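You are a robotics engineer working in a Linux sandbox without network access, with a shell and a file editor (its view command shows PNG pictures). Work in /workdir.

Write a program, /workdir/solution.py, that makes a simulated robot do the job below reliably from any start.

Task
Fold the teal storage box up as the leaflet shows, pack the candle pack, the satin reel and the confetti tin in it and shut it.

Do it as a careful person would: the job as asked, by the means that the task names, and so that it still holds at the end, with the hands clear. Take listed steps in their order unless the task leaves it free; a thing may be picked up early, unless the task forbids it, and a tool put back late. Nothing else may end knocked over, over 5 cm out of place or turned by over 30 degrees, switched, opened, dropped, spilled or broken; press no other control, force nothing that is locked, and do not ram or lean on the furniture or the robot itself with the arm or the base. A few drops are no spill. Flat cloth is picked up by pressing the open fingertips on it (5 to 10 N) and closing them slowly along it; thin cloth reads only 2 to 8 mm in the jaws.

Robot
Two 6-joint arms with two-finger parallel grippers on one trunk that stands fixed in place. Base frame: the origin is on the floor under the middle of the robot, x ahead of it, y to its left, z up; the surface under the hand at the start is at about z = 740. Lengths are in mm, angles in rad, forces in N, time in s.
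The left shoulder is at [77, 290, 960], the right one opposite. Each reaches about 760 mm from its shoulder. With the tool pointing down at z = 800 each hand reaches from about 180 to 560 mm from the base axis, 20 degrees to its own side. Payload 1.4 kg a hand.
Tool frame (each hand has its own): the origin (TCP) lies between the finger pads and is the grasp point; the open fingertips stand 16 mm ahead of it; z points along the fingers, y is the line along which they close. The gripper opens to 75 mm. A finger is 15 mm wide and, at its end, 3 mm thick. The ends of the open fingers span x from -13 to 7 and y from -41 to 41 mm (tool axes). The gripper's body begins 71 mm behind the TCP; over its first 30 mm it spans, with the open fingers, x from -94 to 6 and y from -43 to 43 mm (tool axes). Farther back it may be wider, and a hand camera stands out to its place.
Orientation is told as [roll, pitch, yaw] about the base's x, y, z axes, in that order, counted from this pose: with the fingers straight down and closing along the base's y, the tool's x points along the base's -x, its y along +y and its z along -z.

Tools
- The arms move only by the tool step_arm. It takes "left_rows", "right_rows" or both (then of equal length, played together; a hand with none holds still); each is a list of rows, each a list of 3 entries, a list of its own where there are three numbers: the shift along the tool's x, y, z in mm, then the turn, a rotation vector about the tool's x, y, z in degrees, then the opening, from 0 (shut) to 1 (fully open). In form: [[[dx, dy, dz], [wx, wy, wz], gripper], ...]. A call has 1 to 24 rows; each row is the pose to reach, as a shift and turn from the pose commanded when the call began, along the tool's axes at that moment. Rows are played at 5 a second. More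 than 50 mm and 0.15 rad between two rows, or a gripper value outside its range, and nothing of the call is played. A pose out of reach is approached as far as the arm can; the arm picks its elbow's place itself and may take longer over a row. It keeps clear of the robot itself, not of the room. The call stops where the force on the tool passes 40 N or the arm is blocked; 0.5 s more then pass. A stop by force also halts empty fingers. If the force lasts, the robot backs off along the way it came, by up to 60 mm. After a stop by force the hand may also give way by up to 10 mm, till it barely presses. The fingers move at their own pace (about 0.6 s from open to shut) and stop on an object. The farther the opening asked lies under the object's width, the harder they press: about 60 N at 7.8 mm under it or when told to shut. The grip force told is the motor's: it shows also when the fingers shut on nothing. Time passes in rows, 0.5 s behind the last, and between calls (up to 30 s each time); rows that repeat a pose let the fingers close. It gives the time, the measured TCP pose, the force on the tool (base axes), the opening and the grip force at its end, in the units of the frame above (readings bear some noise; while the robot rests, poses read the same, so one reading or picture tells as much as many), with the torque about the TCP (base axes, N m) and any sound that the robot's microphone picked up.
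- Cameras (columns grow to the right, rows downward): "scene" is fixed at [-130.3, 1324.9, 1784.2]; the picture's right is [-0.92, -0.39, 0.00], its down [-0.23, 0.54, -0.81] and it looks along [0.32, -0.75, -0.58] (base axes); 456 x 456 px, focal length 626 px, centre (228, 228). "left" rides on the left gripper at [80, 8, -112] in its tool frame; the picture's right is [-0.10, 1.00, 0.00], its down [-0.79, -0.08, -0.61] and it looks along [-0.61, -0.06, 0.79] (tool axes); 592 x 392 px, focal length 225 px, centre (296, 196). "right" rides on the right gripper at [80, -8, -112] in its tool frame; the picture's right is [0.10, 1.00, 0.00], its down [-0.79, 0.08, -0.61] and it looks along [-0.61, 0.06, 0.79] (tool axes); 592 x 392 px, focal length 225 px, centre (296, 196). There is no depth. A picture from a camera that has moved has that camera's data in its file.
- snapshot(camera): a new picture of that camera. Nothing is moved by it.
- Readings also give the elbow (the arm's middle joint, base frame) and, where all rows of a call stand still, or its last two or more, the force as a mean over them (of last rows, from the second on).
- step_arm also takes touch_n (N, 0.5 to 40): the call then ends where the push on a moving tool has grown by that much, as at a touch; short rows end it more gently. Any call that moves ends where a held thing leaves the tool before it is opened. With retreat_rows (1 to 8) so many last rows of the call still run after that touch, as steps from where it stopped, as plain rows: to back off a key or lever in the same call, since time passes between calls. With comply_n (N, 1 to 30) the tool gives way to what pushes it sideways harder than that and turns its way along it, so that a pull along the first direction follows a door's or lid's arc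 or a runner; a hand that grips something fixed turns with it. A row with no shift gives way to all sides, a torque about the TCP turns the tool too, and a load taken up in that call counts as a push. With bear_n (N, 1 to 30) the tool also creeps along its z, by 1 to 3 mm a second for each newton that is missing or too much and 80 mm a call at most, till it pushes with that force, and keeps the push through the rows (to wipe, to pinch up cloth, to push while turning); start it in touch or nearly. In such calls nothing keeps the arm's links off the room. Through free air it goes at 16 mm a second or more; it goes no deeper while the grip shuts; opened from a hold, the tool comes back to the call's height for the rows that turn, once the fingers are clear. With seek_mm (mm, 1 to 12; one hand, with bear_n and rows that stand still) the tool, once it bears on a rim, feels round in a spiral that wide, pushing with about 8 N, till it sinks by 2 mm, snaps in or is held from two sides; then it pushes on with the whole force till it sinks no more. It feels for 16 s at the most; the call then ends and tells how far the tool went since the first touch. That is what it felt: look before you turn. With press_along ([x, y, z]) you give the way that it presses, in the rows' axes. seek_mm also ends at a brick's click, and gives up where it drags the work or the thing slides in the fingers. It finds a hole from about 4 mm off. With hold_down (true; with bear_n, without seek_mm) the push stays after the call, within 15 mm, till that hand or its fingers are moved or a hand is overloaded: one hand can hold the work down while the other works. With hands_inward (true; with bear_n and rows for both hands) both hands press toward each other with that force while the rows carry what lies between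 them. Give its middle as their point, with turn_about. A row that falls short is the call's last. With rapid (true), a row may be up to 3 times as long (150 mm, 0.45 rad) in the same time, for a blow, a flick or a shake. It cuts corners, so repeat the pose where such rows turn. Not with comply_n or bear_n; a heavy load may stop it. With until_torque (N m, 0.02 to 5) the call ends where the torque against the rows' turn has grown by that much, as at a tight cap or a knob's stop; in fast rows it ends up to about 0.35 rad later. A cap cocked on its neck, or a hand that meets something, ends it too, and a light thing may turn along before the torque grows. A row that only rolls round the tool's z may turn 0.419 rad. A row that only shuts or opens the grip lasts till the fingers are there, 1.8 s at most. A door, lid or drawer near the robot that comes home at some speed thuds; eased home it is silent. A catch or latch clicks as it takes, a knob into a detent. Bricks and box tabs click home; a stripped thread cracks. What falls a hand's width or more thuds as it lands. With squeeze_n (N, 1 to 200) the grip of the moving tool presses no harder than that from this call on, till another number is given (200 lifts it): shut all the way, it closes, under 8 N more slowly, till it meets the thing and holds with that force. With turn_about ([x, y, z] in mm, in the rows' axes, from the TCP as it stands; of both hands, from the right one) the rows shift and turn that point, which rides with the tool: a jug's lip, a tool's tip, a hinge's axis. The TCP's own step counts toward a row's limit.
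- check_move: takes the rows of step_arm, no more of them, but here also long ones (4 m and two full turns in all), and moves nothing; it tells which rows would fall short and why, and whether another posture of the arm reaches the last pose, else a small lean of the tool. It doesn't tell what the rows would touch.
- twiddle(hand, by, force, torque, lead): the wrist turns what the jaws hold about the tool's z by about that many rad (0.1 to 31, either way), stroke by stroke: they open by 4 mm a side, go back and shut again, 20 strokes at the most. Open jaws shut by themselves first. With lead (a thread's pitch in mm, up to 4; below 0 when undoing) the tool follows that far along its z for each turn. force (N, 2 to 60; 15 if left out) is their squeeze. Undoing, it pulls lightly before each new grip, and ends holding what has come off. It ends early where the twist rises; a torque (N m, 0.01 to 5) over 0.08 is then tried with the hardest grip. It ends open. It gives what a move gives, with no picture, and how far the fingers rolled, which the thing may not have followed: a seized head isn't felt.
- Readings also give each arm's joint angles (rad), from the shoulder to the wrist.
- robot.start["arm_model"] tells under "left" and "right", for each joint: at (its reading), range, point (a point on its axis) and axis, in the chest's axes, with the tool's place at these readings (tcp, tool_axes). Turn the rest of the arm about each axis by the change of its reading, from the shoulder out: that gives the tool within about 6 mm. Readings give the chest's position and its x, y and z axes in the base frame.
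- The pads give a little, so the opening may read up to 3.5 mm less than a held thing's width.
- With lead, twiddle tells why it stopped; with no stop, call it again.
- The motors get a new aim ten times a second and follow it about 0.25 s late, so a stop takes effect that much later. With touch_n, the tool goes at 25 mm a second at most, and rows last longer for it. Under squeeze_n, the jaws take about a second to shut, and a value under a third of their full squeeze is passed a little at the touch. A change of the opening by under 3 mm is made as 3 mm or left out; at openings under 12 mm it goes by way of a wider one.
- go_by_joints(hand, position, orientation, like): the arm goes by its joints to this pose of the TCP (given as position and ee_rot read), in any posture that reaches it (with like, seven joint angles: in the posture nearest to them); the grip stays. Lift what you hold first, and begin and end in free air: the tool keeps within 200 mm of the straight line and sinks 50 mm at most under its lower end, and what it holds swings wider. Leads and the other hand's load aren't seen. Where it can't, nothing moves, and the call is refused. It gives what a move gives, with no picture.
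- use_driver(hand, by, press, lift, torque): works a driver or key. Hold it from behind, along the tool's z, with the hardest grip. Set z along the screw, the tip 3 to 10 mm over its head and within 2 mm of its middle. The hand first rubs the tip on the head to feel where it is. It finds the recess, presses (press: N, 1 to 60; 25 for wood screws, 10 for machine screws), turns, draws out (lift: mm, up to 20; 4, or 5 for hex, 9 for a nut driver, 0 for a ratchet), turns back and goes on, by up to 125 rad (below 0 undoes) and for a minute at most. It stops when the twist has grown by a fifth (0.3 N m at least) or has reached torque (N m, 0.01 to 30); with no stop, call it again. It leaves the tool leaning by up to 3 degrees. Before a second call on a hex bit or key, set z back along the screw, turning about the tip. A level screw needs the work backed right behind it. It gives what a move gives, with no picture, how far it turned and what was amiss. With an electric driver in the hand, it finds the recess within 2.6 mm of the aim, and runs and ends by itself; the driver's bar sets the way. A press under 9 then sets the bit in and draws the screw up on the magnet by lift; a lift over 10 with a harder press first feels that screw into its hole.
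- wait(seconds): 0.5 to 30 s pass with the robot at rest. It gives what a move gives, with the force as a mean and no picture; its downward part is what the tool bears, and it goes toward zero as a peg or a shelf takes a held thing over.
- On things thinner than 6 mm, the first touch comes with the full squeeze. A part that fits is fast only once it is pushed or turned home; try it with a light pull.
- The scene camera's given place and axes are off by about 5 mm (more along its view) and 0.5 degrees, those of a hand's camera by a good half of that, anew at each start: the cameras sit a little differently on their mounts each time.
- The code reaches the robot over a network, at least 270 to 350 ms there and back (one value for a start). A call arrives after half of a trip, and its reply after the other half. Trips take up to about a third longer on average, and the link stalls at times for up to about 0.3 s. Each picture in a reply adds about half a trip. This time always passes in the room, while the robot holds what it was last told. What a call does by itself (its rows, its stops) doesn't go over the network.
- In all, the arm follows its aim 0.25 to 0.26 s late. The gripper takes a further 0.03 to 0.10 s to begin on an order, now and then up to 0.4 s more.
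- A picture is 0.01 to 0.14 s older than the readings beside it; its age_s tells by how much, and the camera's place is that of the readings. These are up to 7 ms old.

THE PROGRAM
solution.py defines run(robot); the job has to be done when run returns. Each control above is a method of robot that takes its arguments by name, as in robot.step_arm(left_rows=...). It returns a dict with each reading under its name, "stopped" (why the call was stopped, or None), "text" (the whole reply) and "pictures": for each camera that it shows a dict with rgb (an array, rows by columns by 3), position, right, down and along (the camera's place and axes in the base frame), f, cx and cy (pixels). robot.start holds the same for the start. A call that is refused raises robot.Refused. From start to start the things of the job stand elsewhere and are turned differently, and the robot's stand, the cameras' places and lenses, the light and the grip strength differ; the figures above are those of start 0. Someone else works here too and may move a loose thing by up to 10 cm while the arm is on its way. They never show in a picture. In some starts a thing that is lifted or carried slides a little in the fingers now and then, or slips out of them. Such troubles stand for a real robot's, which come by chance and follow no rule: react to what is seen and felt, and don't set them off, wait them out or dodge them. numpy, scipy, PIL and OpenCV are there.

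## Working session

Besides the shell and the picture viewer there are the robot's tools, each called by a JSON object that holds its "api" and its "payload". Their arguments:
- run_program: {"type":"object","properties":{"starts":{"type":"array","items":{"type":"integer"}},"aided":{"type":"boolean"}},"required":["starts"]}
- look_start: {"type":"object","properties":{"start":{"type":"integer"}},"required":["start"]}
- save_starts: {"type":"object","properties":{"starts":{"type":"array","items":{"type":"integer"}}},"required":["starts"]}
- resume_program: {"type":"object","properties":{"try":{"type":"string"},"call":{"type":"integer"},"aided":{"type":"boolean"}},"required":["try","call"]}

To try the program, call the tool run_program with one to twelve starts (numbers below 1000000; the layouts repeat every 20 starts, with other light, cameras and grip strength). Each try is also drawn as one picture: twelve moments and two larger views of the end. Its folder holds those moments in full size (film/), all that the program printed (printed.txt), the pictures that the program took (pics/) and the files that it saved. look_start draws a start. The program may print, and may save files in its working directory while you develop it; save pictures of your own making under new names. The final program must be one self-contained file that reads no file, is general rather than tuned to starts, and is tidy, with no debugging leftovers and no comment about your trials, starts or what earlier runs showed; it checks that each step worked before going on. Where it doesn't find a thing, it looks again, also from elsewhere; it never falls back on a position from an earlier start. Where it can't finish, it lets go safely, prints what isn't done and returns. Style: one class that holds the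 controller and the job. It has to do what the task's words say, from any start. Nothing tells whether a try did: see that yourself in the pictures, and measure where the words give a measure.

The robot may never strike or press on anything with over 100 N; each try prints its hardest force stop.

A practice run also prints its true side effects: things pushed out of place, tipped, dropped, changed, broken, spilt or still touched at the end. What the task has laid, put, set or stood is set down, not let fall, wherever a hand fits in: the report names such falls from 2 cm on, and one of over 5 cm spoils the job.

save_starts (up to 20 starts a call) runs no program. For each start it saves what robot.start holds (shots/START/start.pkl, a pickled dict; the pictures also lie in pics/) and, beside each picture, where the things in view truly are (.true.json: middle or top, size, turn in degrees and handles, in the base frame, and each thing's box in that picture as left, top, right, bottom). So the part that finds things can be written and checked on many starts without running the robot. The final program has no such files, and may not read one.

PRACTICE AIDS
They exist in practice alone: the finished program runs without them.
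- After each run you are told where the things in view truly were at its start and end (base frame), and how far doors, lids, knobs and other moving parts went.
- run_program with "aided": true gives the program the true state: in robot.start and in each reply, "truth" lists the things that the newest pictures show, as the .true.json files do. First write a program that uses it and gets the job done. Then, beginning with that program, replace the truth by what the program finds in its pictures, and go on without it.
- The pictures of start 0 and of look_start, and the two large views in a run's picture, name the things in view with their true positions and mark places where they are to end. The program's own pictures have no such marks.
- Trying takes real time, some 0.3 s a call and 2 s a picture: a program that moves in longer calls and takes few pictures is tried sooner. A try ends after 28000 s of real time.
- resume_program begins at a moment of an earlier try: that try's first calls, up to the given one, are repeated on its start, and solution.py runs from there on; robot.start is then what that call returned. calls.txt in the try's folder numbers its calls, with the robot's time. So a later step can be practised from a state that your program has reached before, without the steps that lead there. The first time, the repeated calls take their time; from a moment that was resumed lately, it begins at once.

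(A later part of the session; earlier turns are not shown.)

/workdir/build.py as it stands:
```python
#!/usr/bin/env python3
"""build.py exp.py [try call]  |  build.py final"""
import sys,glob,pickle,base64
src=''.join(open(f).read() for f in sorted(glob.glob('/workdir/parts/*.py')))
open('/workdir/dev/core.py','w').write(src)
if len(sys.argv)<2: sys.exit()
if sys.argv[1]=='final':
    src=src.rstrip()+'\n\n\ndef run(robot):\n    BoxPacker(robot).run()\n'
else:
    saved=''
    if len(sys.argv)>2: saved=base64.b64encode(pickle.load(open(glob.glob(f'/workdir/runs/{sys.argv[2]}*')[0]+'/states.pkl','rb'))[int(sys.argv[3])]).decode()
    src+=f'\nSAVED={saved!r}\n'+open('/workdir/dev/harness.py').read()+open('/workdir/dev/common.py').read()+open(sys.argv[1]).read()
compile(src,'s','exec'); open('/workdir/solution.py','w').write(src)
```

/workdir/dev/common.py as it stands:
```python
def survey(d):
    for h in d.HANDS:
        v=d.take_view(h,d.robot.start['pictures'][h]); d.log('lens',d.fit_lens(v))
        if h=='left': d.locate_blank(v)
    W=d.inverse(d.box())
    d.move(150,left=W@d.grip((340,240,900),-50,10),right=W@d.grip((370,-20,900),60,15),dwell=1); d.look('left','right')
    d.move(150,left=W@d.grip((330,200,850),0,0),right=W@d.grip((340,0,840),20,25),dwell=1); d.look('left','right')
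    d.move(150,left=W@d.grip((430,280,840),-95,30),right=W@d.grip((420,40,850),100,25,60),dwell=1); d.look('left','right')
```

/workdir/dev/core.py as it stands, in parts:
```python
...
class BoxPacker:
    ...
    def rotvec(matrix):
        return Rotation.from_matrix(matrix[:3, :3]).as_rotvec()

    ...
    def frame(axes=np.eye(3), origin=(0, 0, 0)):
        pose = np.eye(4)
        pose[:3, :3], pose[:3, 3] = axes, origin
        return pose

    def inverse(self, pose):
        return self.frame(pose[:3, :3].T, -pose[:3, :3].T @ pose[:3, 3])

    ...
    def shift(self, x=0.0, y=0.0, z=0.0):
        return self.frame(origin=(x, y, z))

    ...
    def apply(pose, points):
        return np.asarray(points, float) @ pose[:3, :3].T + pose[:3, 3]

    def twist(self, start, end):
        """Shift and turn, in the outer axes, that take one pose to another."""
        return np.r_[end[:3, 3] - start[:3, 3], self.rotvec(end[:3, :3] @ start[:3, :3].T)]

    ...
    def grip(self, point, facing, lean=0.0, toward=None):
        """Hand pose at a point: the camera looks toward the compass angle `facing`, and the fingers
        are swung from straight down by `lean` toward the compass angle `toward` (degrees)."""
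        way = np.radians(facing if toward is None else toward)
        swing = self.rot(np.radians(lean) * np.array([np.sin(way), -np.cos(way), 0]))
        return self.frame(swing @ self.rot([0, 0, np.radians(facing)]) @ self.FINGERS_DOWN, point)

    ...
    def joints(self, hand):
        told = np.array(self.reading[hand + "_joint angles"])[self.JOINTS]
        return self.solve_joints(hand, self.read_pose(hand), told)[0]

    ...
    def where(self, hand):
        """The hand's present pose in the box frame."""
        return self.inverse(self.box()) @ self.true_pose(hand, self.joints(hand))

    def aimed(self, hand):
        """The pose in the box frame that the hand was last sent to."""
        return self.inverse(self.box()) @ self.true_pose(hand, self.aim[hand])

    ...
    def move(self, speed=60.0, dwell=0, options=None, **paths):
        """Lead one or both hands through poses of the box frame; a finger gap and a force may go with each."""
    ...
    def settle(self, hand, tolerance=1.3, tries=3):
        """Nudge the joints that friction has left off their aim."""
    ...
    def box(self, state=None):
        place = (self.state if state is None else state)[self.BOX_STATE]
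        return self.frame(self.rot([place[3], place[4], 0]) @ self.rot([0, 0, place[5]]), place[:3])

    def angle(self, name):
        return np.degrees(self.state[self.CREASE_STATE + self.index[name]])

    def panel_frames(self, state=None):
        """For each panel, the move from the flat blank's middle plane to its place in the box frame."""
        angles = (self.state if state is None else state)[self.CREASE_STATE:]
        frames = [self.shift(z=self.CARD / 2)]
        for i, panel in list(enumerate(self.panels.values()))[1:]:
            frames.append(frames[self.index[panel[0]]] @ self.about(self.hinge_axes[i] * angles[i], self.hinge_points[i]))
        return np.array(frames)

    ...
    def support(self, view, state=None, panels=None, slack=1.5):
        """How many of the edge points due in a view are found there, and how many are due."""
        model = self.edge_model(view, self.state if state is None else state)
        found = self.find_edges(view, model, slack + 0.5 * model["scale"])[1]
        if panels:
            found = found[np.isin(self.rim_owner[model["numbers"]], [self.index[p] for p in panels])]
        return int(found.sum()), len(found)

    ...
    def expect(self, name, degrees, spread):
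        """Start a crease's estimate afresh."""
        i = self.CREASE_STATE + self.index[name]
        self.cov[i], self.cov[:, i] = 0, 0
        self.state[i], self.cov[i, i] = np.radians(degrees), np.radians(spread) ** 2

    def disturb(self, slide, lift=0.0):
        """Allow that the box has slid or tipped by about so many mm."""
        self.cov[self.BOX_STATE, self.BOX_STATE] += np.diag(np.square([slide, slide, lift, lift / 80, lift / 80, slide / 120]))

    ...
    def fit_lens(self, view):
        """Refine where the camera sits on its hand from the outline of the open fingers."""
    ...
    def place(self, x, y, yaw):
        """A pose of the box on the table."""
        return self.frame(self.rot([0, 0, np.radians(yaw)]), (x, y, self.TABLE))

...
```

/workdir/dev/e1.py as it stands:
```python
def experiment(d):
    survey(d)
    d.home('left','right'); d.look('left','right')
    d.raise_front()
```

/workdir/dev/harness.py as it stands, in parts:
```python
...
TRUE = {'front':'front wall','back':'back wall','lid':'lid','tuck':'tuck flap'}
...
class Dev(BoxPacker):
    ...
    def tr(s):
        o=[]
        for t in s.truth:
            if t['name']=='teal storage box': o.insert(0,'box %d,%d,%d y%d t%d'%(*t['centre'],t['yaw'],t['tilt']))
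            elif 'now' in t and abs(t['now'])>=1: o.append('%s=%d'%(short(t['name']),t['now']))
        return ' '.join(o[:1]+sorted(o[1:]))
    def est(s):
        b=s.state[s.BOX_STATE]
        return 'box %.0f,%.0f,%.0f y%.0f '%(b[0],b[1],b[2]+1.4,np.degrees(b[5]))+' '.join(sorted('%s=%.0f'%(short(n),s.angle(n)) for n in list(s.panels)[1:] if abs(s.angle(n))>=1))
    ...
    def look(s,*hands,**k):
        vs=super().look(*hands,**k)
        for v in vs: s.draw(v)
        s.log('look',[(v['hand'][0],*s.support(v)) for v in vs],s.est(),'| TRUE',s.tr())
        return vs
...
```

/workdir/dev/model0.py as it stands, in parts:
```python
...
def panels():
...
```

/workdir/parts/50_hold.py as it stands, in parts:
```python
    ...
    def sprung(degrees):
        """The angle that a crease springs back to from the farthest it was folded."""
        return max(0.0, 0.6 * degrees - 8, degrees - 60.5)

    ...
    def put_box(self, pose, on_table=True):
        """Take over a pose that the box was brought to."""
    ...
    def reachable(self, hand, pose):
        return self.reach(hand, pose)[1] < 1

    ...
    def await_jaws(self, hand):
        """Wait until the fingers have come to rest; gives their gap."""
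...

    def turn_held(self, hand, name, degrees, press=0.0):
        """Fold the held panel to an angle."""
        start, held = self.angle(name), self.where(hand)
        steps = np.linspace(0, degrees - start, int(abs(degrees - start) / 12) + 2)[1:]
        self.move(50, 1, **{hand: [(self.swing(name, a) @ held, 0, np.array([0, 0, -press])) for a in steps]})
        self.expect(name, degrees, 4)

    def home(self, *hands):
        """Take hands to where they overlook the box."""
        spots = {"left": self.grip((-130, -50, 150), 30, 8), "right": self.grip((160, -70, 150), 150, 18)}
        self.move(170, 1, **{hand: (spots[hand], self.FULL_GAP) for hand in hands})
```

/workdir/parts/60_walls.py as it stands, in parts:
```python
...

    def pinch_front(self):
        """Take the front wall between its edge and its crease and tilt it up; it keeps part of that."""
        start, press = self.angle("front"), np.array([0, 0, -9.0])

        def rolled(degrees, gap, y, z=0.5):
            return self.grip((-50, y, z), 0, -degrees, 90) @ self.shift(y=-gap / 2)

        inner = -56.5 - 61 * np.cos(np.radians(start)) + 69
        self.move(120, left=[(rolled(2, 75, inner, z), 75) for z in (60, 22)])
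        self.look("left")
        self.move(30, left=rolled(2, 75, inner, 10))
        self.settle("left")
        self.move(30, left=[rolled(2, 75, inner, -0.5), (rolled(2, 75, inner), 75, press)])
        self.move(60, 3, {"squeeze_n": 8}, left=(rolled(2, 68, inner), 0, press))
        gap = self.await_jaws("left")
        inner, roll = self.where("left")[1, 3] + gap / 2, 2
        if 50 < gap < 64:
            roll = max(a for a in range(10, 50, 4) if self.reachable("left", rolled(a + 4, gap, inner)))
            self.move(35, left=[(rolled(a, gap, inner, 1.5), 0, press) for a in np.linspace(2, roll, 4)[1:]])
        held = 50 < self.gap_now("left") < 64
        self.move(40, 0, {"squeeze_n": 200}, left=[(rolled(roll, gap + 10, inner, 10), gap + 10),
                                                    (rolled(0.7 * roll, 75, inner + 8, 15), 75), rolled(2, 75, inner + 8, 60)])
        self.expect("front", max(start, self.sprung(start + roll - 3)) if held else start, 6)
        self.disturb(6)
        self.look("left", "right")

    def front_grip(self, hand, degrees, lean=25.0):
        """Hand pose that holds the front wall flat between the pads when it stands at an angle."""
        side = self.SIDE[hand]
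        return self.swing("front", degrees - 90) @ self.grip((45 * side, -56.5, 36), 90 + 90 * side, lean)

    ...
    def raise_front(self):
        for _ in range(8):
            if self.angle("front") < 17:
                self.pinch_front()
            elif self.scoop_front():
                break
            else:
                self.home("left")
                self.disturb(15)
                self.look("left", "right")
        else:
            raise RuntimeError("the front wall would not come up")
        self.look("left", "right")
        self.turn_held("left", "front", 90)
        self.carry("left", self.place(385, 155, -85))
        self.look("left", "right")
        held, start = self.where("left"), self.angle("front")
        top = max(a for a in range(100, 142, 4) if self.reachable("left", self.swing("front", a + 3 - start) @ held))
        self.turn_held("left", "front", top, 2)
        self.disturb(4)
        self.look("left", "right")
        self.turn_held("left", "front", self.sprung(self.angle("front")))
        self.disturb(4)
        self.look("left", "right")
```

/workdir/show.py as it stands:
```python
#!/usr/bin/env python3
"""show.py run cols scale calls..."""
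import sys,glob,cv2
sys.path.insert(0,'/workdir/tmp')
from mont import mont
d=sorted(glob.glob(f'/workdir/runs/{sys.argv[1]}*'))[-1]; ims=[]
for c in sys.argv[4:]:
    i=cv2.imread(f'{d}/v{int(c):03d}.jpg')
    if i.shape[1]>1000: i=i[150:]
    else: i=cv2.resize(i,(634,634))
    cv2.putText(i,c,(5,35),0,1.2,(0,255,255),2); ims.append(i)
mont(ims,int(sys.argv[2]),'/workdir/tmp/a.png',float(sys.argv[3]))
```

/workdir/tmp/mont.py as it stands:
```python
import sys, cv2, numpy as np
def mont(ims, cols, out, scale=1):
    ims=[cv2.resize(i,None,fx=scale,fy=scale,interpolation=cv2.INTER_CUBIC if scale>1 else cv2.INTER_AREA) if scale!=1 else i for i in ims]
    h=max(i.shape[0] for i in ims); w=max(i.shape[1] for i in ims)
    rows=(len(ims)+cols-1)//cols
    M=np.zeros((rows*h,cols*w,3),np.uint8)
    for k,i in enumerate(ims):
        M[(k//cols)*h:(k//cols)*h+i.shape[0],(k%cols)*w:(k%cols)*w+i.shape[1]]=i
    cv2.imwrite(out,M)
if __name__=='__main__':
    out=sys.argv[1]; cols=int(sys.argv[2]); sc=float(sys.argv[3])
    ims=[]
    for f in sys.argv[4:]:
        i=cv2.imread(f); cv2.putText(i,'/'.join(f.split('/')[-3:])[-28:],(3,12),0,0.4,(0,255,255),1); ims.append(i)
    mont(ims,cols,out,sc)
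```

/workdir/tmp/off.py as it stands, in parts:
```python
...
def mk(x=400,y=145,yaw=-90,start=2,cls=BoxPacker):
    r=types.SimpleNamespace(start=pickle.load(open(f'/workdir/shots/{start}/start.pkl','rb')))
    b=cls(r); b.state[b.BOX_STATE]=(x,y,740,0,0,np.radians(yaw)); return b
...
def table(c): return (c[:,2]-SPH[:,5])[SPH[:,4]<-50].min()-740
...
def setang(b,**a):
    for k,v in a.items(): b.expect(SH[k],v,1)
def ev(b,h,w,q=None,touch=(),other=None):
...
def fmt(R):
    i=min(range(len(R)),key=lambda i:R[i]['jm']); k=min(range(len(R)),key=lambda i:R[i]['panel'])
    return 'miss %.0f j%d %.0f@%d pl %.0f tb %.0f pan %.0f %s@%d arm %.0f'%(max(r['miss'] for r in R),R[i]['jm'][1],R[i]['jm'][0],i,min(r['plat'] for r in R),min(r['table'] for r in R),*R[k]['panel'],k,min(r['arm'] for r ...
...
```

```bash
cd /workdir && cat > tmp/st.py <<'E'
"""st.py run hand first last : hand state per call"""
import sys,glob,pickle
from off import *
d=sorted(glob.glob(f'/workdir/runs/{sys.argv[1]}*'))[-1]; S=pickle.load(open(d+'/states.pkl','rb')); b=mk(); h={'l':'left','r':'right'}[sys.argv[2]]
np.set_printoptions(precision=1)
for c in range(int(sys.argv[3]),int(sys.argv[4])+1):
    if c not in S: continue
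    b.__dict__.update(pickle.loads(S[c])); b.reading=b.last_reading
    w=b.where(h); t=b.twist(b.aimed(h),w)
    print(c,'t%.1f'%b.reading['time_s'],w[:3,3],'off',t[:3],np.degrees(t[3:]),'F',np.round(np.array(b.reading[h+'_contact_force'])@b.box()[:3,:3]),'g',b.reading[h+'_finger_gap'],'lag',np.round(1000*(b.aim[h]-b.joints(h))).astype(int))
E
cd tmp; python3 st.py 028 l 13 20; python3 st.py 013 l 12 23; python3 st.py 023 l 38 43; cd ..; ./show.py 028 2 0.6 14 20
```

```text
13 t20.5 [-49.8 -86.8  22.9] off [ 0.2 -0.9 -0.4] [-0.1  0.1  0. ] F [0. 1. 1.] g 74.9 lag [-2 -2  0 -1  0 -2]
14 t20.5 [-51.1 -87.2  21.5] off [ 0.2 -0.9 -0.4] [-0.1  0.1  0. ] F [0. 1. 1.] g 74.9 lag [-2 -2  0 -1  0 -2]
15 t22.3 [-50.1 -87.   10.6] off [-0.1 -1.  -0.7] [-0.1  0.1 -0.1] F [0. 0. 1.] g 74.9 lag [-2 -1 -2  1  0  0]
16 t24.0 [-49.2 -87.9   2.4] off [ 0.8 -1.9  0.6] [-0.2 -0.2  0. ] F [-0.  0.  8.] g 74.9 lag [-2  4 -3 -3  5 -3]
17 t30.4 [-46.  -74.6   1. ] off [ 4.   7.8 -0.6] [ 1.1 -0.8 -0.2] F [-0. -0. 10.] g 0.0 lag [ 2 -6 11 19  4  6]
18 t31.7 [-46.  -74.7   1.1] off [ 4.   7.8 -0.6] [ 1.  -0.8 -0.2] F [-0.  1.  9.] g 0.0 lag [ 2 -7 13 16  4  7]
19 t35.3 [ -50.1 -104.5   60.7] off [-0.1 -0.3 -0.6] [-0.1 -0.1 -0. ] F [ 0. -0. -2.] g 74.9 lag [ 2 -1 -2  2  3  2]
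20 t35.3 [ -50.1 -104.5   60.7] off [-0.1 -0.3 -0.6] [-0.1 -0.1 -0. ] F [ 0. -0. -2.] g 74.9 lag [ 2 -1 -2  2  3  2]
12 t17.4 [-58.1 -89.8  28.6] off [-0.8 -2.9 -1.8] [-0.4  0.2  0.1] F [-1. -1.  2.] g 74.9 lag [-3 -3 -6  2 -1 -4]
13 t19.9 [-55.4 -89.6  -0.2] off [-0.4 -4.6 -1.6] [-0.7 -0.2  0.1] F [-1.  1. 11.] g 74.9 lag [-1  0 -9 -1  8 -4]
14 t19.9 [-55.4 -89.6  -0.2] off [-0.4 -4.6 -1.6] [-0.7 -0.2  0.1] F [-1.  1. 11.] g 74.9 lag [-1  0 -9 -1  8 -4]
15 t22.1 [-55.3 -89.3  -0.4] off [-0.3 -4.3 -1.8] [-0.7 -0.2  0.1] F [-1. -1. 12.] g 61.9 lag [-1 -2 -7  0  8 -3]
16 t22.1 [-55.3 -89.3  -0.4] off [-0.3 -4.3 -1.8] [-0.7 -0.2  0.1] F [-1. -1. 12.] g 61.9 lag [-1 -2 -7  0  8 -3]
17 t22.1 [-54.4 -88.2  -0.4] off [-0.2 -4.3 -1.8] [-0.7 -0.2  0.1] F [-1. -1. 11.] g 61.9 lag [-1 -2 -7  0  8 -3]
18 t26.0 [-56.2 -87.2   8.1] off [-1.2 -5.4 -1. ] [-1.1  0.3  0.2] F [-1. -4.  9.] g 58.5 lag [-1 -4 -5 -9  4 -4]
19 t26.0 [-56.2 -87.2   8.1] off [-1.2 -5.4 -1. ] [-1.1  0.3  0.2] F [-1. -4.  9.] g 58.5 lag [-1 -4 -5 -9  4 -4]
20 t26.0 [-56.2 -87.2   8.1] off [-1.2 -5.4 -1. ] [-1.1  0.3  0.2] F [-1. -4.  9.] g 58.5 lag [-1 -4 -5 -9  4 -4]
21 t29.5 [-56.3 -82.9  18.6] off [-1.3 -5.9  0.5] [-1.3  0.4  0.3] F [-0. -2.  8.] g 58.5 lag [  0  -4  -7 -12   4  -3]
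22 t29.5 [-56.3 -82.9  18.6] off [-1.3 -5.9  0.5] [-1.3  0.4  0.3] F [-0. -2.  8.] g 58.5 lag [  0  -4  -7 -12   4  -3]
23 t29.5 [-56.3 -82.9  18.6] off [-1.3 -5.9  0.5] [-1.3  0.4  0.3] F [-0. -2.  8.] g 58.5 lag [  0  -4  -7 -12   4  -3]
38 t75.6 [-57.4 -80.7  28. ] off [-1.4 -1.2 -1.4] [-0.3  0.2 -0.1] F [ 1.  6. -3.] g 74.9 lag [ 1 -5 -2  0 -3  2]
39 t79.2 [-53.8 -86.9   2.2] off [ 1.2 -1.1  0.4] [-0.  -0.4 -0. ] F [-1.  0.  9.] g 74.9 lag [-2  5 -4  2  6 -1]
40 t86.6 [-54.8 -86.4   2.5] off [ 0.2 -4.1  0.8] [-1.   0.   0.2] F [ 0. -2. 12.] g 58.2 lag [ -2   1   3 -19   7  -5]
41 t86.6 [-54.8 -86.4   2.5] off [ 0.2 -4.1  0.8] [-1.   0.   0.2] F [ 0. -2. 12.] g 58.2 lag [ -2   1   3 -19   7  -5]
42 t90.0 [-55.8 -81.3  19.3] off [-0.8  0.1  1.5] [ 0.4  0.4 -0.3] F [-1. -4. 11.] g 54.6 lag [-3  8 -6  2 -9 -3]
43 t90.0 [-55.8 -81.3  19.3] off [-0.8  0.1  1.5] [ 0.4  0.4 -0.3] F [-1. -4. 11.] g 54.6 lag [-3  8 -6  2 -9 -3]
```

View /workdir/tmp/a.png

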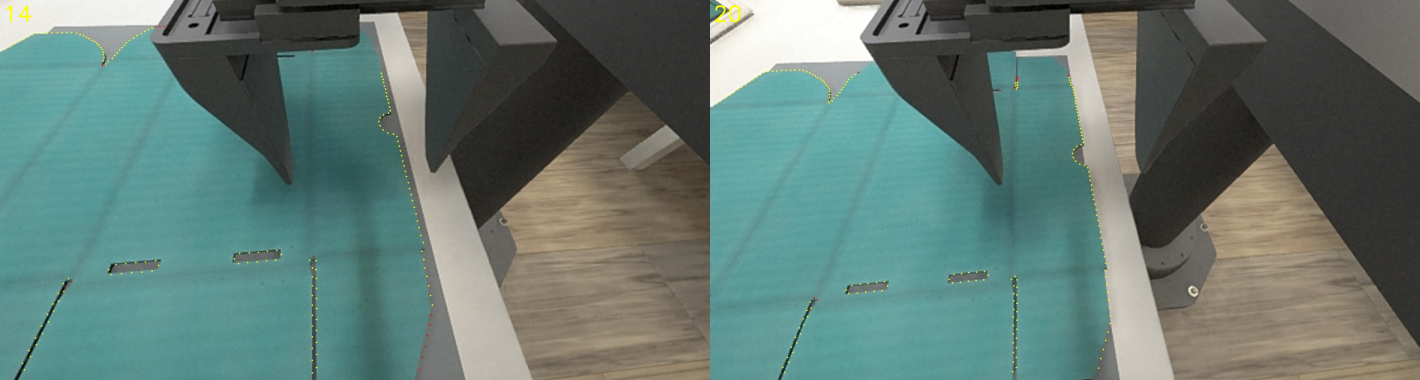

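```bash
cd /workdir && sed -n '/^def experiment/,$p' runs/013_start2/solution.py; ./L 013 | cut -c1-150 | tail -n +13
```

```text
def experiment(d):
    survey(d); d.peek("left",box=True)
    A=np.array
    def B(roll,gap,dz=0,fz=-8):
        return (d.grip((-55,-53,2.8+dz),0,-(roll-2.5),90)@d.shift(y=-gap/2),gap,A([0,0,fz]))
    H=lambda z:d.grip((200,-20,z),180,35)
    S=lambda dz,gap,fz:(d.grip((-55,-85,1.4+dz),0,2.5,90),gap,A([0,0,fz]))
    d.move(120,left=S(30,75,0),right=(H(60),60)); d.look('left')
    d.move(40,left=[S(0,75,0),S(0,75,-8)]); d.peek('left')
    d.move(15,left=S(0,61,-8)); d.peek('left','right',box=True)
    d.move(15,left=[B(8,60),B(15,59)]); d.peek('left','right')
    d.move(25,left=[B(25,58),B(35,57)]); d.peek('left','right')
    d.move(25,left=[B(35,70)]); d.peek('left','right',tag='open')
    d.reading=d.robot.wait(seconds=10); d.peek('left',tag='wait')
    r=d.robot.check_move(right_rows=[[[-100,0,60],[0,0,0],1],[[-200,0,120],[0,0,0],1]]); d.log({k:v for k,v in r.items() if not k.startswith(('left','right'))})
[26] open box 401,170,742 y-90 t0 | l [-54.9 -87.4  22.1] off[ 0.2 -4.9  0.5] F[1 4 5] g69.7 | r [200.9 -19.2  59.9] off[ 0.4 -1.2 -0.1] F[-1  3  0] g
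[28] wait box 401,170,742 y-90 t0 | l [-54.9 -87.5  21.8] off[ 0.1 -5.   0.2] F[0 2 5] g69.7
[29] !! None ['right hand would fall short: row 1, 2 (row 1: the arm would meet the other arm; short by 20.0 mm and 0.0 rad; no clear posture reaches 
[29] {'stopped': None, 'text': 'right hand would fall short: row 1, 2 (row 1: the arm would meet the other arm; short by 20.0 mm and 0.0 rad; no clear
[29] end 43.8 cpu 3
```

```bash
cd /workdir && cat > tmp/dry.py <<'E'
"""dry run with ideal arms; prints clearances per move"""
from off import *
import traceback,inspect
class Dry(BoxPacker):
    quiet=False; lim=dict(j=4,pl=12,tb=6,arm=18,pan=6); rows=0
    def joints(s,h): return s.aim[h] if hasattr(s,'aim') else super().joints(h)
    def look(s,*a,**k): return []
    def gap_now(s,h): return s.gap[h] or 2.8
    def log(s,*a): pass
    def peek(s,*a,**k): pass
    def hs(s,h): return ''
    def play(s,tracks,**o):
        R={h:[] for h in s.HANDS}
        n=len(next(iter(tracks.values()))); s.rows+=n+5
        fr=[f for f in inspect.stack()[1:5] if f.function not in('move','play')][0]; loc=fr.frame.f_locals
        keep=s.state.copy()
        for i,row in enumerate(zip(*tracks.values())):
            for h,(q,g,F) in zip(tracks,row): s.aim[h],s.gap[h],s.push[h]=q,g,F
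            if s.quiet or (i%2 and i<n-1): continue
            if fr.function=='carry': s.put_box(s.box()@s.where(loc['hand'])@s.inverse(loc['held']),False)
            elif fr.function in('turn_held','sweep') and 'start' in loc:
                k=s.index[loc['name']]; p=s.apply(s.inverse(s.panel_frames(keep)[k]),s.where(loc['hand'])[:3,3])-s.hinge_points[k]
                a=np.arctan2(p[2]+(3 if fr.function=='sweep' else 0),p[:2]@s.panels[loc['name']][1])
                s.state[s.CREASE_STATE+k]=keep[s.CREASE_STATE+k]+(max(a,0) if fr.function=='sweep' else a)
            o=None
            for h in s.HANDS:
                o=ev(s,h,(s.where(h),s.gap[h],s.push[h]),s.aim[h],list(s.panels),o); R[h].append(o)
        s.state=keep
        if s.quiet: return
        for h in s.HANDS:
            r=R[h]; L=s.lim
            if min(x['jm'][0] for x in r)<L['j'] or min(x['plat'] for x in r)<L['pl'] or min(x['table'] for x in r)<L['tb'] or min(x['arm'] for x in r)<L['arm'] or min(x['panel'][0] for x in r)<L['pan']:
                t='%s:%s %s'%(fr.function,fr.code_context[0].strip()[5:45] if fr.code_context else '',h[0])+' '+fmt(r)[7:]
                if t!=getattr(s,'lastt',''): print(t)
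                s.lastt=t
def dry(x=400,y=150,yaw=-90,**a):
    b=mk(x,y,yaw,cls=Dry); b.cov*=1e-6; setang(b,**a); b.quiet=True; b.home('left','right'); b.quiet=False; return b
E
python3 - <<'E'
p='/workdir/parts/60_walls.py'; s=open(p).read()
a=s.index('    def pinch_front'); b=s.index('    def front_grip')
s=s[:a]+'''    def pinch_front(self):
        """Take the front wall between its edge and its crease and tilt it up; it keeps part of that."""
        start, press = self.angle("front"), np.array([0, 0, -9.0])
        span = 61 * np.cos(np.radians(start))

        def rolled(degrees, gap, y=-55.5, z=2.5, force=press):
            return self.grip((-55, y, z), 0, -degrees, 90) @ self.shift(y=-gap / 2), gap, force

        hover = [rolled(-2.5, 75, 11.5 - span, z, np.zeros(3)) for z in (60, 24, 12, 2)]
        self.move(120, left=hover[:2])
        self.look("left")
        self.move(30, left=hover[2])
        self.settle("left")
        roll = max(a for a in range(12, 50, 3) if self.reachable("left", rolled(a + 4, span)[0]))
        self.move(30, left=[hover[3], rolled(-2.5, 75, 11.5 - span)])
        self.move(15, left=[rolled(-2.5, span + 4, -52.5), rolled(-1, span - 0.5), rolled(8, span - 4)])
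        self.move(35, left=[rolled(a, span - 4) for a in np.linspace(8, roll, 4)[1:]])
        self.move(40, left=[rolled(roll, span + 6, z=11, force=np.zeros(3)), rolled(0.7 * roll, 75, -47, 16, np.zeros(3)),
                            rolled(0, 75, -47, 60, np.zeros(3))])
        self.expect("front", (start + max(start, self.sprung(start + roll))) / 2, 6)
        self.disturb(6)
        self.look("left", "right")

'''+s[b:]
open(p,'w').write(s)
p='/workdir/parts/50_hold.py'; s=open(p).read()
s=s.replace('self.grip((160, -70, 150), 150, 18)','self.grip((200, -70, 140), 150, 15)')
open(p,'w').write(s)
E
cat > tmp/d1.py <<'E'
from dry import *
for x,y,yaw in((374,119,-119),(374,171,-60),(431,119,-60),(431,171,-119),(374,150,-90)):
    print('---',x,y,yaw); b=dry(x,y,yaw)
    b.pinch_front(); setang(b,F=19); b.raise_front(); print(b.angle('front'),b.state[48:54])
E
./build.py; cd tmp; time python3 d1.py
```

```text
--- 374 119 -119
68.8 [385.   155.   740.     0.     0.    -1.48]
--- 374 171 -60
scoop_front:move(80, left=[(self.shift(y=-12, z=30)  l j3 25@4 pl -16 tb 35 pan 27 F/fing@4 arm 99
scoop_front:move(30, left=(pose, gap)) l j3 24@0 pl -19 tb 33 pan 21 F/fing@0 arm 99
scoop_front:move(40, left=(self.shift(y=-8 * np.sin( l j3 25@0 pl -19 tb 37 pan 24 F/fing@0 arm 99
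scoop_front:move(40, 4, left=(self.shift(y=-8, z=18) l j3 25@0 pl -14 tb 45 pan 30 F/fing@0 arm 99
pause:play({hand: [(self.aim[hand], self.gap[h l j3 25@0 pl -2 tb 61 pan 41 F/fing@0 arm 99
turn_held:move(50, 1, **{hand: [(self.swing(name,  l j3 26@0 pl 4 tb 65 pan 15 F/fing@3 arm 99
68.8 [385.   155.   740.     0.     0.    -1.48]
--- 431 119 -60
68.8 [385.   155.   740.     0.     0.    -1.48]
--- 431 171 -119Traceback (most recent call last):
  File "/workdir/tmp/d1.py", line 4, in <module>
    b.pinch_front(); setang(b,F=19); b.raise_front(); print(b.angle('front'),b.state[48:54])
                                     ~~~~~~~~~~~~~^^
  File "/workdir/dev/core.py", line 726, in raise_front
    elif self.scoop_front():
         ~~~~~~~~~~~~~~~~^^
  File "/workdir/dev/core.py", line 710, in scoop_front
    self.move(80, left=[(self.shift(y=-12, z=30) @ pose, gap + 16), (self.shift(y=-4, z=4) @ pose, gap + 8)])
    ~~~~~~~~~^^^^^^^^^^^^^^^^^^^^^^^^^^^^^^^^^^^^^^^^^^^^^^^^^^^^^^^^^^^^^^^^^^^^^^^^^^^^^^^^^^^^^^^^^^^^^^^^
  File "/workdir/dev/core.py", line 235, in move
    raise RuntimeError(f"the {hand} hand cannot reach {pose[:3, 3].round()}")
RuntimeError: the left hand cannot reach [-45. -99.  43.]

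real	0m3.528s
user	0m3.570s
sys	0m0.140s
```

```bash
cd /workdir && python3 - <<'E'
p='/workdir/parts/60_walls.py'; s=open(p).read()
a=s.index('    def pinch_front')
s=s[:a]+'''    def slide_blank(self, goal):
        """Press the fingertips on the base and slide the blank to a pose on the table."""
        for _ in range(3):
            there = self.inverse(self.box()) @ goal
            if np.linalg.norm(there[:3, 3]) < 12 and abs(self.rotvec(there)[2]) < np.radians(5):
                return
            pose, press = self.grip((0, 0, self.CARD), 75), np.array([0, 0, -10.0])
            pull = there[:3, 3] / max(np.linalg.norm(there[:3, 3]), 20) * 3.5
            self.move(120, left=[(self.shift(z=z) @ pose, 75) for z in (90, 15)])
            self.move(50, left=[pose, (pose, 75, press), (pose, 75, press + pull), (there @ pose, 75, press + pull)])
            self.put_box(self.box() @ self.where("left") @ self.inverse(pose))
            self.move(100, 1, left=[self.shift(z=z) @ pose for z in (3, 90)])
            self.disturb(12)
            self.look("left", "right")

'''+s[a:]
s=s.replace('''        for _ in range(8):
            if self.angle("front") < 17:''','''        for _ in range(8):
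            self.slide_blank(self.place(390, 155, -90))
            if self.angle("front") < 17:''')
open(p,'w').write(s)
E
cat > tmp/d1.py <<'E'
from dry import *
for x,y,yaw in((374,119,-119),(374,171,-60),(431,119,-60),(431,171,-119),(374,150,-90)):
    print('---',x,y,yaw); b=dry(x,y,yaw); b.slide_blank(b.place(390,155,-90))
    b.pinch_front(); print(b.angle('front')); setang(b,F=19); b.raise_front(); print(b.angle('front'),b.state[48:54])
E
./build.py dev/e1.py; cd tmp; time python3 d1.py; python3 - <<'E'
import json,glob
o=[]
for i in range(20):
    t=[t for f in glob.glob(f'/workdir/shots/{i}/pics/*left*.true.json') for t in json.load(open(f))['things'] if t['name']=='teal storage box']
    if t: o.append('%d:(%d,%d,%d)'%(i,*t[0]['centre'][:2],t[0]['yaw']))
print(*o)
E
```

```text
--- 374 119 -119
8.6
68.8 [385.   155.   740.     0.     0.    -1.48]
--- 374 171 -60
8.6
68.8 [385.   155.   740.     0.     0.    -1.48]
--- 431 119 -60
8.6
68.8 [385.   155.   740.     0.     0.    -1.48]
--- 431 171 -119
pinch_front:move(120, left=hover[:2]) r j4 40@0 pl 85 tb 182 pan 99 base/tip@0 arm -4
pinch_front:move(30, left=hover[2]) r j4 40@0 pl 85 tb 182 pan 99 base/tip@0 arm 6
pinch_front:move(30, left=[hover[3], rolled(-2.5, 75 r j4 40@0 pl 85 tb 182 pan 99 base/tip@0 arm 4
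pinch_front:move(15, left=[rolled(-2.5, span + 4, -5 r j4 40@0 pl 85 tb 182 pan 99 base/tip@0 arm -1
pinch_front:move(40, left=[rolled(roll, span + 6, z= r j4 40@0 pl 85 tb 182 pan 99 base/tip@0 arm 6
8.6
scoop_front:move(80, left=[(self.shift(y=-12, z=30)  r j4 40@0 pl 85 tb 182 pan 99 base/tip@0 arm 0
turn_held:move(50, 1, **{hand: [(self.swing(name,  r j4 40@0 pl 85 tb 182 pan 88 F/wrist@3 arm 13
turn_held:move(50, 1, **{hand: [(self.swing(name,  r j4 40@0 pl 85 tb 182 pan 88 F/wrist@5 arm -2
68.8 [385.   155.   740.     0.     0.    -1.48]
--- 374 150 -90
8.6
68.8 [385.   155.   740.     0.     0.    -1.48]
0:(388,138,-102) 1:(397,155,-90) 2:(401,171,-90) 3:(381,170,-90) 4:(423,131,-117) 5:(395,164,-108) 6:(392,119,-91) 7:(406,146,-119) 8:(431,136,-61) 9:(374,166,-97) 10:(382,129,-105) 11:(378,137,-60) 12:(377,166,-67) 13:(412,136,-72) 14:(407,164,-68) 15:(385,165,-100) 16:(405,121,-109) 17:(379,145,-70) 18:(392,162,-82) 19:(409,139,-101)
real	0m5.814s
user	0m5.846s
sys	0m0.157s
```

{"api": "run_program", "payload": {"starts": [0], "aided": true}}

```text
start 0: the program ran to its end; ended at 336 s after 203 calls; force stops 0; side effects: box front is still touched; picture: runs/029_start0/film.png
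truly, at the start (base frame, mm): teal storage box middle [388.0, 138.0, 741.0], turned -102.0 degrees; candle pack middle [543.0, -152.0, 753.0], turned -80.0 degrees; teal storage box inside top [392.0, 137.0, 743.0], turned -102.0 degrees; satin reel middle [448.0, -162.0, 754.0], turned -93.0 degrees; confetti tin middle [369.0, -172.0, 754.0], turned -73.0 degrees; parts tray middle [463.0, -161.0, 745.0], turned -83.0 degrees; teal storage box front wall middle [303.0, 156.0, 741.0], turned to 0.0 degrees (shut 90.0, open 0.0); teal storage box right inner wall middle [347.0, -49.0, 741.0], turned to 0.0 degrees (shut 90.0, open 0.0); teal storage box right front ear middle [280.0, 44.0, 741.0], turned to -0.0 degrees (shut 90.0, open 0.0); teal storage box right wall top middle [354.0, -17.0, 741.0], turned to 0.0 degrees (shut 90.0, open 0.0); teal storage box right outer wall middle [361.0, 16.0, 741.0], turned to -0.0 degrees (shut 90.0, open 0.0); teal storage box left front ear middle [329.0, 268.0, 741.0], turned to -0.0 degrees (shut 90.0, open 0.0); teal storage box right back ear middle [447.0, 7.0, 741.0], turned to 0.0 degrees (shut 90.0, open 0.0); teal storage box back wall middle [473.0, 119.0, 741.0], turned to -0.0 degrees (shut 90.0, open 0.0); teal storage box left outer wall middle [414.0, 259.0, 741.0], turned to -0.0 degrees (shut 90.0, open 0.0); teal storage box left wall top middle [421.0, 292.0, 741.0], turned to 0.0 degrees (shut 90.0, open 0.0)
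truly, at the end (base frame, mm): teal storage box middle [393.0, 151.0, 743.0], turned -87.0 degrees; candle pack middle [543.0, -152.0, 753.0], turned -80.0 degrees; teal storage box inside top [397.0, 152.0, 745.0], turned -87.0 degrees; satin reel middle [448.0, -162.0, 754.0], turned -93.0 degrees; confetti tin middle [369.0, -172.0, 754.0], turned -73.0 degrees; teal storage box front wall middle [326.0, 147.0, 772.0], turned to 68.2 degrees (shut 90.0, open 0.0); teal storage box left front ear middle [320.0, 262.0, 772.0], turned to 0.2 degrees (shut 90.0, open 0.0); teal storage box left outer wall middle [386.0, 275.0, 744.0], turned to 0.3 degrees (shut 90.0, open 0.0); teal storage box left wall top middle [384.0, 309.0, 745.0], turned to -0.0 degrees (shut 90.0, open 0.0); teal storage box right front ear middle [333.0, 33.0, 770.0], turned to 0.0 degrees (shut 90.0, open 0.0); teal storage box left inner wall middle [382.0, 342.0, 745.0], turned to -0.0 degrees (shut 90.0, open 0.0); teal storage box back wall middle [480.0, 156.0, 742.0], turned to 0.7 degrees (shut 90.0, open 0.0); teal storage box left back ear middle [472.0, 271.0, 743.0], turned to 0.3 degrees (shut 90.0, open 0.0); teal storage box right outer wall middle [400.0, 28.0, 742.0], turned to 0.4 degrees (shut 90.0, open 0.0); teal storage box right inner wall middle [404.0, -40.0, 742.0], turned to -0.0 degrees (shut 90.0, open 0.0); teal storage box right wall top middle [402.0, -6.0, 742.0], turned to -0.0 degrees (shut 90.0, open 0.0)
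truly, parts that move: teal storage box front wall turns from 90 (shut) to 0 (open) degrees: 0 at the start, 0 to 122.8 on the way, 68.2 at the end; teal storage box right inner wall turns from 90 (shut) to 0 (open) degrees: 0 at the start, 0 to 0 on the way, -0 at the end; teal storage box right front ear turns from 90 (shut) to 0 (open) degrees: -0 at the start, -0 to -0 on the way, 0 at the end; teal storage box right wall top turns from 90 (shut) to 0 (open) degrees: 0 at the start, 0 to 0 on the way, -0 at the end; teal storage box right outer wall turns from 90 (shut) to 0 (open) degrees: -0 at the start, -0 to 0.4 on the way, 0.4 at the end; teal storage box left front ear turns from 90 (shut) to 0 (open) degrees: -0 at the start, -0 to 0.2 on the way, 0.2 at the end; teal storage box right back ear turns from 90 (shut) to 0 (open) degrees: 0 at the start, 0 to 0.3 on the way, 0.3 at the end; teal storage box back wall turns from 90 (shut) to 0 (open) degrees: -0 at the start, -0 to 3.1 on the way, 0.7 at the end
```

```bash
cd /workdir && ./L 0
```

```text
/workdir/runs/029_start0
[0] lens True
[0] lens True
[3] look [('l', 385, 462), ('r', 336, 428)] box 391,142,741 y-101  | TRUE box 388,138,741 y-102 t0
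[6] look [('l', 340, 391), ('r', 361, 462)] box 391,142,741 y-102  | TRUE box 388,138,741 y-102 t0
[9] look [('l', 406, 472), ('r', 307, 413)] box 391,141,741 y-102  | TRUE box 388,138,741 y-102 t0
[12] look [('l', 354, 413), ('r', 278, 383)] box 391,141,741 y-102  | TRUE box 388,138,741 y-102 t0
[17] look [('l', 289, 307), ('r', 234, 332)] box 392,146,741 y-100  | TRUE box 388,143,742 y-100 t0
[22] look [('l', 282, 299), ('r', 233, 332)] box 392,148,741 y-99  | TRUE box 388,144,741 y-100 t0
[27] look [('l', 282, 300), ('r', 237, 328)] box 392,148,741 y-99  | TRUE box 388,144,741 y-99 t0
[29] look [('l', 165, 182)] box 391,148,741 y-99  | TRUE box 388,144,741 y-99 t0
[37] look [('l', 200, 214), ('r', 247, 356)] box 389,147,741 y-98  | TRUE box 386,144,742 y-99 t0
[42] look [('l', 281, 294), ('r', 235, 329)] box 389,148,741 y-98  | TRUE box 386,145,741 y-99 t0
[47] look [('l', 280, 295), ('r', 236, 330)] box 389,148,741 y-98  | TRUE box 386,145,741 y-98 t0
[52] look [('l', 278, 293), ('r', 235, 331)] box 390,149,741 y-98  | TRUE box 387,145,741 y-98 t0
[54] look [('l', 165, 182)] box 389,149,741 y-98  | TRUE box 387,145,741 y-98 t0
[64] look [('l', 204, 219), ('r', 249, 355)] box 389,148,741 y-98  | TRUE box 386,145,742 y-98 t0
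[69] look [('l', 277, 291), ('r', 231, 327)] box 389,150,741 y-98  | TRUE box 387,146,741 y-98 t0
[74] look [('l', 282, 295), ('r', 228, 328)] box 389,150,741 y-97  | TRUE box 387,146,741 y-98 t0
[79] look [('l', 267, 284), ('r', 231, 323)] box 389,150,741 y-97  | TRUE box 387,147,741 y-98 t0
[81] look [('l', 163, 177)] box 389,150,741 y-97  | TRUE box 387,147,741 y-98 t0
[91] look [('l', 203, 218), ('r', 243, 355)] box 387,150,741 y-97  | TRUE box 385,147,742 y-98 t0
[96] look [('l', 279, 293), ('r', 229, 326)] box 387,150,741 y-97  | TRUE box 385,147,741 y-97 t0
[101] look [('l', 275, 286), ('r', 230, 323)] box 387,150,741 y-97  | TRUE box 385,147,741 y-97 t0
[106] look [('l', 271, 284), ('r', 230, 324)] box 387,151,741 y-97  | TRUE box 385,147,741 y-97 t0
[108] look [('l', 163, 181)] box 387,151,741 y-97  | TRUE box 385,147,741 y-97 t0
[118] look [('l', 199, 220), ('r', 245, 357)] box 386,150,741 y-96  | TRUE box 384,147,742 y-97 t0
[123] look [('l', 274, 289), ('r', 233, 328)] box 386,151,741 y-96  | TRUE box 384,147,741 y-97 t0
[128] look [('l', 265, 285), ('r', 234, 324)] box 386,151,741 y-96 F=-1 | TRUE box 384,148,741 y-97 t0
[133] look [('l', 269, 287), ('r', 233, 326)] box 386,151,741 y-96 F=-1 | TRUE box 384,148,741 y-97 t0
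[135] look [('l', 166, 182)] box 386,151,741 y-96 F=-1 | TRUE box 384,148,741 y-97 t0
[145] look [('l', 188, 217), ('r', 233, 342)] box 385,150,741 y-96 F=14 | TRUE box 383,147,742 y-96 t0 F=15
[150] look [('l', 274, 286), ('r', 221, 314)] box 385,151,741 y-96 F=14 | TRUE box 383,147,741 y-96 t0 F=15
[155] look [('l', 275, 287), ('r', 220, 314)] box 385,151,741 y-96 F=14 | TRUE box 383,148,741 y-96 t0 F=15
[160] look [('l', 270, 284), ('r', 220, 312)] box 385,151,741 y-96 F=14 | TRUE box 382,148,741 y-96 t0 F=15
[162] look [('l', 157, 169)] box 384,151,741 y-96 F=14 | TRUE box 382,148,741 y-96 t0 F=15
[171] look [('l', 176, 207), ('r', 224, 331)] box 384,150,741 y-96 F=25 | TRUE box 382,147,742 y-96 t0 F=26
[176] look [('l', 249, 290), ('r', 208, 301)] box 384,151,741 y-95 F=25 | TRUE box 382,148,741 y-96 t0 F=26
[181] look [('l', 245, 288), ('r', 207, 302)] box 384,151,741 y-95 F=25 | TRUE box 382,148,742 y-96 t0 F=26
[186] look [('l', 246, 294), ('r', 206, 302)] box 384,151,741 y-95 F=25 | TRUE box 382,148,741 y-96 t0 F=26
[191] jaws l [-42.7 -77.1  39.5] off[ 2.3 12.6  8.5] F[-2  0 -3] g2.9
[193] look [('l', 165, 211), ('r', 191, 300)] box 388,150,741 y-94 F=56 | TRUE box 385,147,745 y-95 t3 B=2 F=51
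[197] look [('l', 143, 173), ('r', 205, 321)] box 399,152,741 y-86 F=87 | TRUE box 394,149,745 y-87 t3 B=3 F=83
[200] look [('l', 92, 99), ('r', 160, 274)] box 401,152,741 y-86 F=121 | TRUE box 399,148,743 y-87 t1 F=122
[203] look [('l', 185, 228), ('r', 196, 302)] box 395,154,741 y-86 F=67 | TRUE box 393,151,743 y-87 t1 F=68
[203] end 334.5 cpu 13
```

```bash
cd /workdir/tmp; python3 st.py 029 l 13 15;python3 st.py 029 l 19 19; echo; python3 st.py 029 l 29 35; echo;  python3 st.py 029 l 55 62; echo; python3 st.py 029 l 136 143; echo; python3 st.py 029 l 187 191
```

```text
13 t21.7 [ 0.  -1.4 17.3] off [ 0.  -1.4 -0.5] [-0.1  0.1  0. ] F [-0. -0.  2.] g 75.0 lag [-1  1 -5  1 -1 -2]
14 t24.0 [-0.  -0.   1.8] off [ 2.5 -0.1 -1. ] [ 0.3 -0.2 -1.9] F [5. 4. 7.] g 75.0 lag [-9  0 -4 11  1 23]
15 t26.2 [ 1.5 -2.8 89.1] off [ 1.5 -2.8 -3.7] [-0.4 -0.1 -0.5] F [-0. -1. -2.] g 75.0 lag [ -5  -3 -12  10   4   4]
19 t31.6 [-0.   0.   1.2] off [ 3.7 -0.5 -1.6] [-0.1 -0.  -2.2] F [4. 3. 7.] g 74.8 lag [-13  -9   8  -2   1  26]

29 t46.9 [-58.7 -90.9  20.8] off [-1.7 -3.3 -1. ] [-0.4  0.5  0.1] F [-0. -3.  2.] g 75.0 lag [-2  0 -8 -1 -6 -4]
30 t48.7 [-57.7 -90.9   9.5] off [-2.7 -3.9 -0.9] [-0.6  0.4  0.1] F [-1. -2.  2.] g 75.0 lag [ 3  0 -6 -6 -2  1]
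31 t49.7 [-55.6 -87.1  10.2] off [-0.6 -0.1 -0.1] [-0.1  0.3  0. ] F [-0. -0. -1.] g 75.0 lag [-1 -2  1 -2 -4 -1]
32 t51.5 [-56.2 -91.2  -1.6] off [-1.2 -4.3 -2.5] [-0.7  0.2  0.2] F [-0.  0.  8.] g 75.0 lag [-1 -6 -6  0  1 -4]
33 t54.1 [-56.  -87.9   4. ] off [-1.  -4.2 -2.5] [-0.4 -0.   0.1] F [-0. -4.  9.] g 55.9 lag [  1  -2 -13   8   3  -1]
34 t56.8 [-56.  -82.2  19.1] off [-1.  -4.5 -1.3] [-1.1  0.5 -0.1] F [-0. -7.  8.] g 55.7 lag [ -2 -10  -4  -7  -3  -3]
35 t60.1 [-54.8 -85.3  59.9] off [ 0.2 -0.8 -0.1] [-0.4  0.1 -0.3] F [-0.  4. -1.] g 74.8 lag [-1 -3  3 -7  1  3]

55 t91.8 [-56.  -88.8   9.8] off [-1.  -1.8 -0.5] [-0.3  0.3 -0.1] F [-2. -1.  2.] g 74.8 lag [-1 -2 -2 -4 -3  1]
56 t92.8 [-54.6 -88.8   9.3] off [ 0.4 -1.9 -1.1] [-0.4 -0.2 -0. ] F [-1. -2.  1.] g 74.8 lag [ 0 -2 -2 -1  5  0]
57 t93.8 [-55.4 -87.6   9.2] off [-0.4 -0.6 -1.1] [0.  0.1 0.1] F [-0. -1. -1.] g 74.8 lag [-1 -3 -3  6 -2 -2]
58 t94.9 [-55.8 -88.2   9. ] off [-0.8 -1.2 -1.3] [-0.2  0.2  0.1] F [-1. -2.  1.] g 74.8 lag [-1 -4 -3  3 -3 -2]
59 t96.6 [-55.  -89.7  -1.6] off [ 0.  -2.7 -2.4] [-0.6  0.2  0.1] F [-2.  1.  8.] g 74.8 lag [-3 -9 -1  0  1 -5]
60 t99.3 [-55.8 -88.3   4. ] off [-0.8 -4.6 -2.5] [-0.9  0.5  0.2] F [ 0. -4. 10.] g 58.3 lag [ -4 -10  -2  -5  -2  -7]
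61 t101.9 [-56.1 -81.5  19.9] off [-1.1 -3.9 -0.5] [-1.1  0.6  0.1] F [-2. -6.  9.] g 58.1 lag [ -1 -10   0 -10  -2  -5]
62 t105.4 [-55.1 -83.9  59.8] off [-0.1  0.6 -0.2] [-0.3 -0.2 -0. ] F [-1.  3.  0.] g 72.6 lag [ 4 -5  6 -5  5  5]

136 t227.8 [-56.4 -88.5   9.8] off [-1.4 -1.6 -0.6] [-0.3  0.4 -0.1] F [-1.  2.  1.] g 74.8 lag [-1 -2 -2 -3 -5  2]
137 t229.0 [-54.7 -89.7   8.4] off [ 0.3 -2.8 -2. ] [-0.4 -0.1  0. ] F [-2. -2.  2.] g 74.8 lag [-2 -4 -5  3  5 -3]
138 t230.0 [-55.6 -88.4  10.2] off [-0.6 -1.4 -0.2] [-0.3  0.3 -0. ] F [-0.  0. -2.] g 74.8 lag [-2 -1  0 -5 -3 -1]
139 t231.1 [-54.2 -85.   11.4] off [0.8 2.  1.1] [ 0.5 -0.1  0.1] F [-0. -0. -0.] g 74.8 lag [-1  4  0  5 -2 -2]
140 t232.8 [-55.5 -90.9  -1.6] off [-0.5 -3.9 -2.4] [-0.5  0.   0. ] F [1. 1. 8.] g 74.6 lag [-2 -5 -8  4  4 -2]
141 t235.9 [-56.2 -89.3   4.6] off [-1.2 -5.6 -1.8] [-0.7  0.5  0.1] F [ 0. -4.  8.] g 57.2 lag [ -5  -3 -12   1  -2  -7]
142 t238.6 [-56.3 -81.5  20.6] off [-1.3 -3.9  0.1] [-0.5  0.5 -0.1] F [-0. -6. 10.] g 57.2 lag [ -3   2 -14   1  -5  -4]
143 t241.8 [-56.4 -85.2  59. ] off [-1.4 -0.7 -1. ] [-0.2  0.   0.1] F [-0.  4. -1.] g 74.8 lag [ 5 -2 -2  1  1  3]

187 t314.9 [-45.5 -87.5  15.1] off [-0.5 -1.9 -1.9] [-0.   0.2  0.3] F [ 1. -0.  3.] g 48.0 lag [ -8 -11  -5  14  -9 -10]
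188 t315.9 [-46.3 -83.6  10.7] off [-1.3 -1.9 -2.3] [-0.6  0.1  0.1] F [-2. -2.  3.] g 39.8 lag [ 3 -8 -1 -1  3  0]
189 t317.5 [-46.5 -90.   12.7] off [-1.5 -1.4 -0.3] [0.1 0.  0.3] F [-1.  1. -1.] g 24.0 lag [ 1  0 -8  9 -3 -3]
190 t319.7 [-42.7 -77.1  39.5] off [ 2.3 12.6  8.5] [ 3.1 -0.6  0.5] F [-1. -0. -2.] g 2.9 lag [  3   4   5  43 -18   4]
191 t321.0 [-43.8 -81.   39.5] off [ 2.5 12.5  8.5] [ 3.1 -0.6  0.5] F [-2.  0. -3.] g 2.9 lag [  3   4   5  43 -18   4]
```

```bash
cd /workdir && python3 - <<'E'
p='/workdir/parts/60_walls.py'; s=open(p).read()
a=s.index('    def slide_blank'); b=s.index('    def front_grip')
s=s[:a]+'''    def pinch_front(self):
        """Take the front wall between its edge and its crease and tilt it up; it keeps part of that."""
        start, press, free = self.angle("front"), np.array([0, 1.5, -10.0]), np.zeros(3)
        inner = 13 - 61 * np.cos(np.radians(start))

        def rolled(degrees, gap, z=1.5):
            return self.grip((-55, inner, z), 0, -degrees, 90) @ self.shift(y=-gap / 2)

        self.move(120, left=[(rolled(-1.5, 75, z), 75) for z in (60, 24)])
        self.look("left")
        self.move(30, left=[rolled(-1.5, 75, -1), (rolled(-1.5, 75, 0), 75, press)])
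        self.move(60, 3, {"squeeze_n": 8}, left=(rolled(-1.5, 68, 0), 0, press))
        gap = self.await_jaws("left")
        inner, roll = self.where("left")[1, 3] + gap / 2, 0
        if 48 < gap < 72:
            roll = max(a for a in range(12, 50, 3) if self.reachable("left", rolled(a + 4, gap)))
            self.move(35, left=[(rolled(a, gap), 0, press) for a in np.linspace(0, roll, 4)[1:]])
            self.log(roll,self.hs("left"))
        held = 48 < self.gap_now("left") < 72
        self.move(40, 0, {"squeeze_n": 200}, left=[(rolled(roll, gap + 10, 10), gap + 10),
                                                    (rolled(0.7 * roll, 60, 16), 75), rolled(0, 60, 60)])
        self.expect("front", max(start, self.sprung(start + roll)) if held else start, 6)
        self.disturb(6)
        self.look("left", "right")

'''+s[b:]
s=s.replace('''            self.slide_blank(self.place(390, 155, -90))\n''','')
open(p,'w').write(s)
p='/workdir/parts/50_hold.py'; s=open(p).read()
s=s.replace('''        self.move(170, 1, **{hand: (spots[hand], self.FULL_GAP) for hand in hands})''','''        squared = self.inverse(self.box()) @ self.place(*self.box()[:2, 3], -90)
        self.move(170, 1, **{hand: (squared @ spots[hand], self.FULL_GAP) for hand in hands})''')
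open(p,'w').write(s)
E
cat > dev/e1.py <<'E'
def experiment(d):
    survey(d)
    d.home('left','right'); d.look('left','right')
    d.pinch_front(); d.pinch_front()
E
python3 - <<'E'
p='/workdir/dev/harness.py'; s=open(p).read()
s=s.replace("s.log('look',[(v['hand'][0],*s.support(v)) for v in vs],s.est(),'| TRUE',s.tr())","""if not getattr(s,'hush',0): s.log(*['%s%d/%d'%(v['hand'][0],*s.support(v)) for v in vs],s.est(),'|T',s.tr())""")
open(p,'w').write(s)
p='/workdir/dev/common.py'; s=open(p).read()
s=s.replace("    for h in d.HANDS:","    d.hush=1\n    for h in d.HANDS:").replace("d.log('lens',d.fit_lens(v))","d.fit_lens(v) or d.log('no lens')")+"    d.hush=0\n"
open(p,'w').write(s)
E
./build.py dev/e1.py
```

```text
(no output)
```

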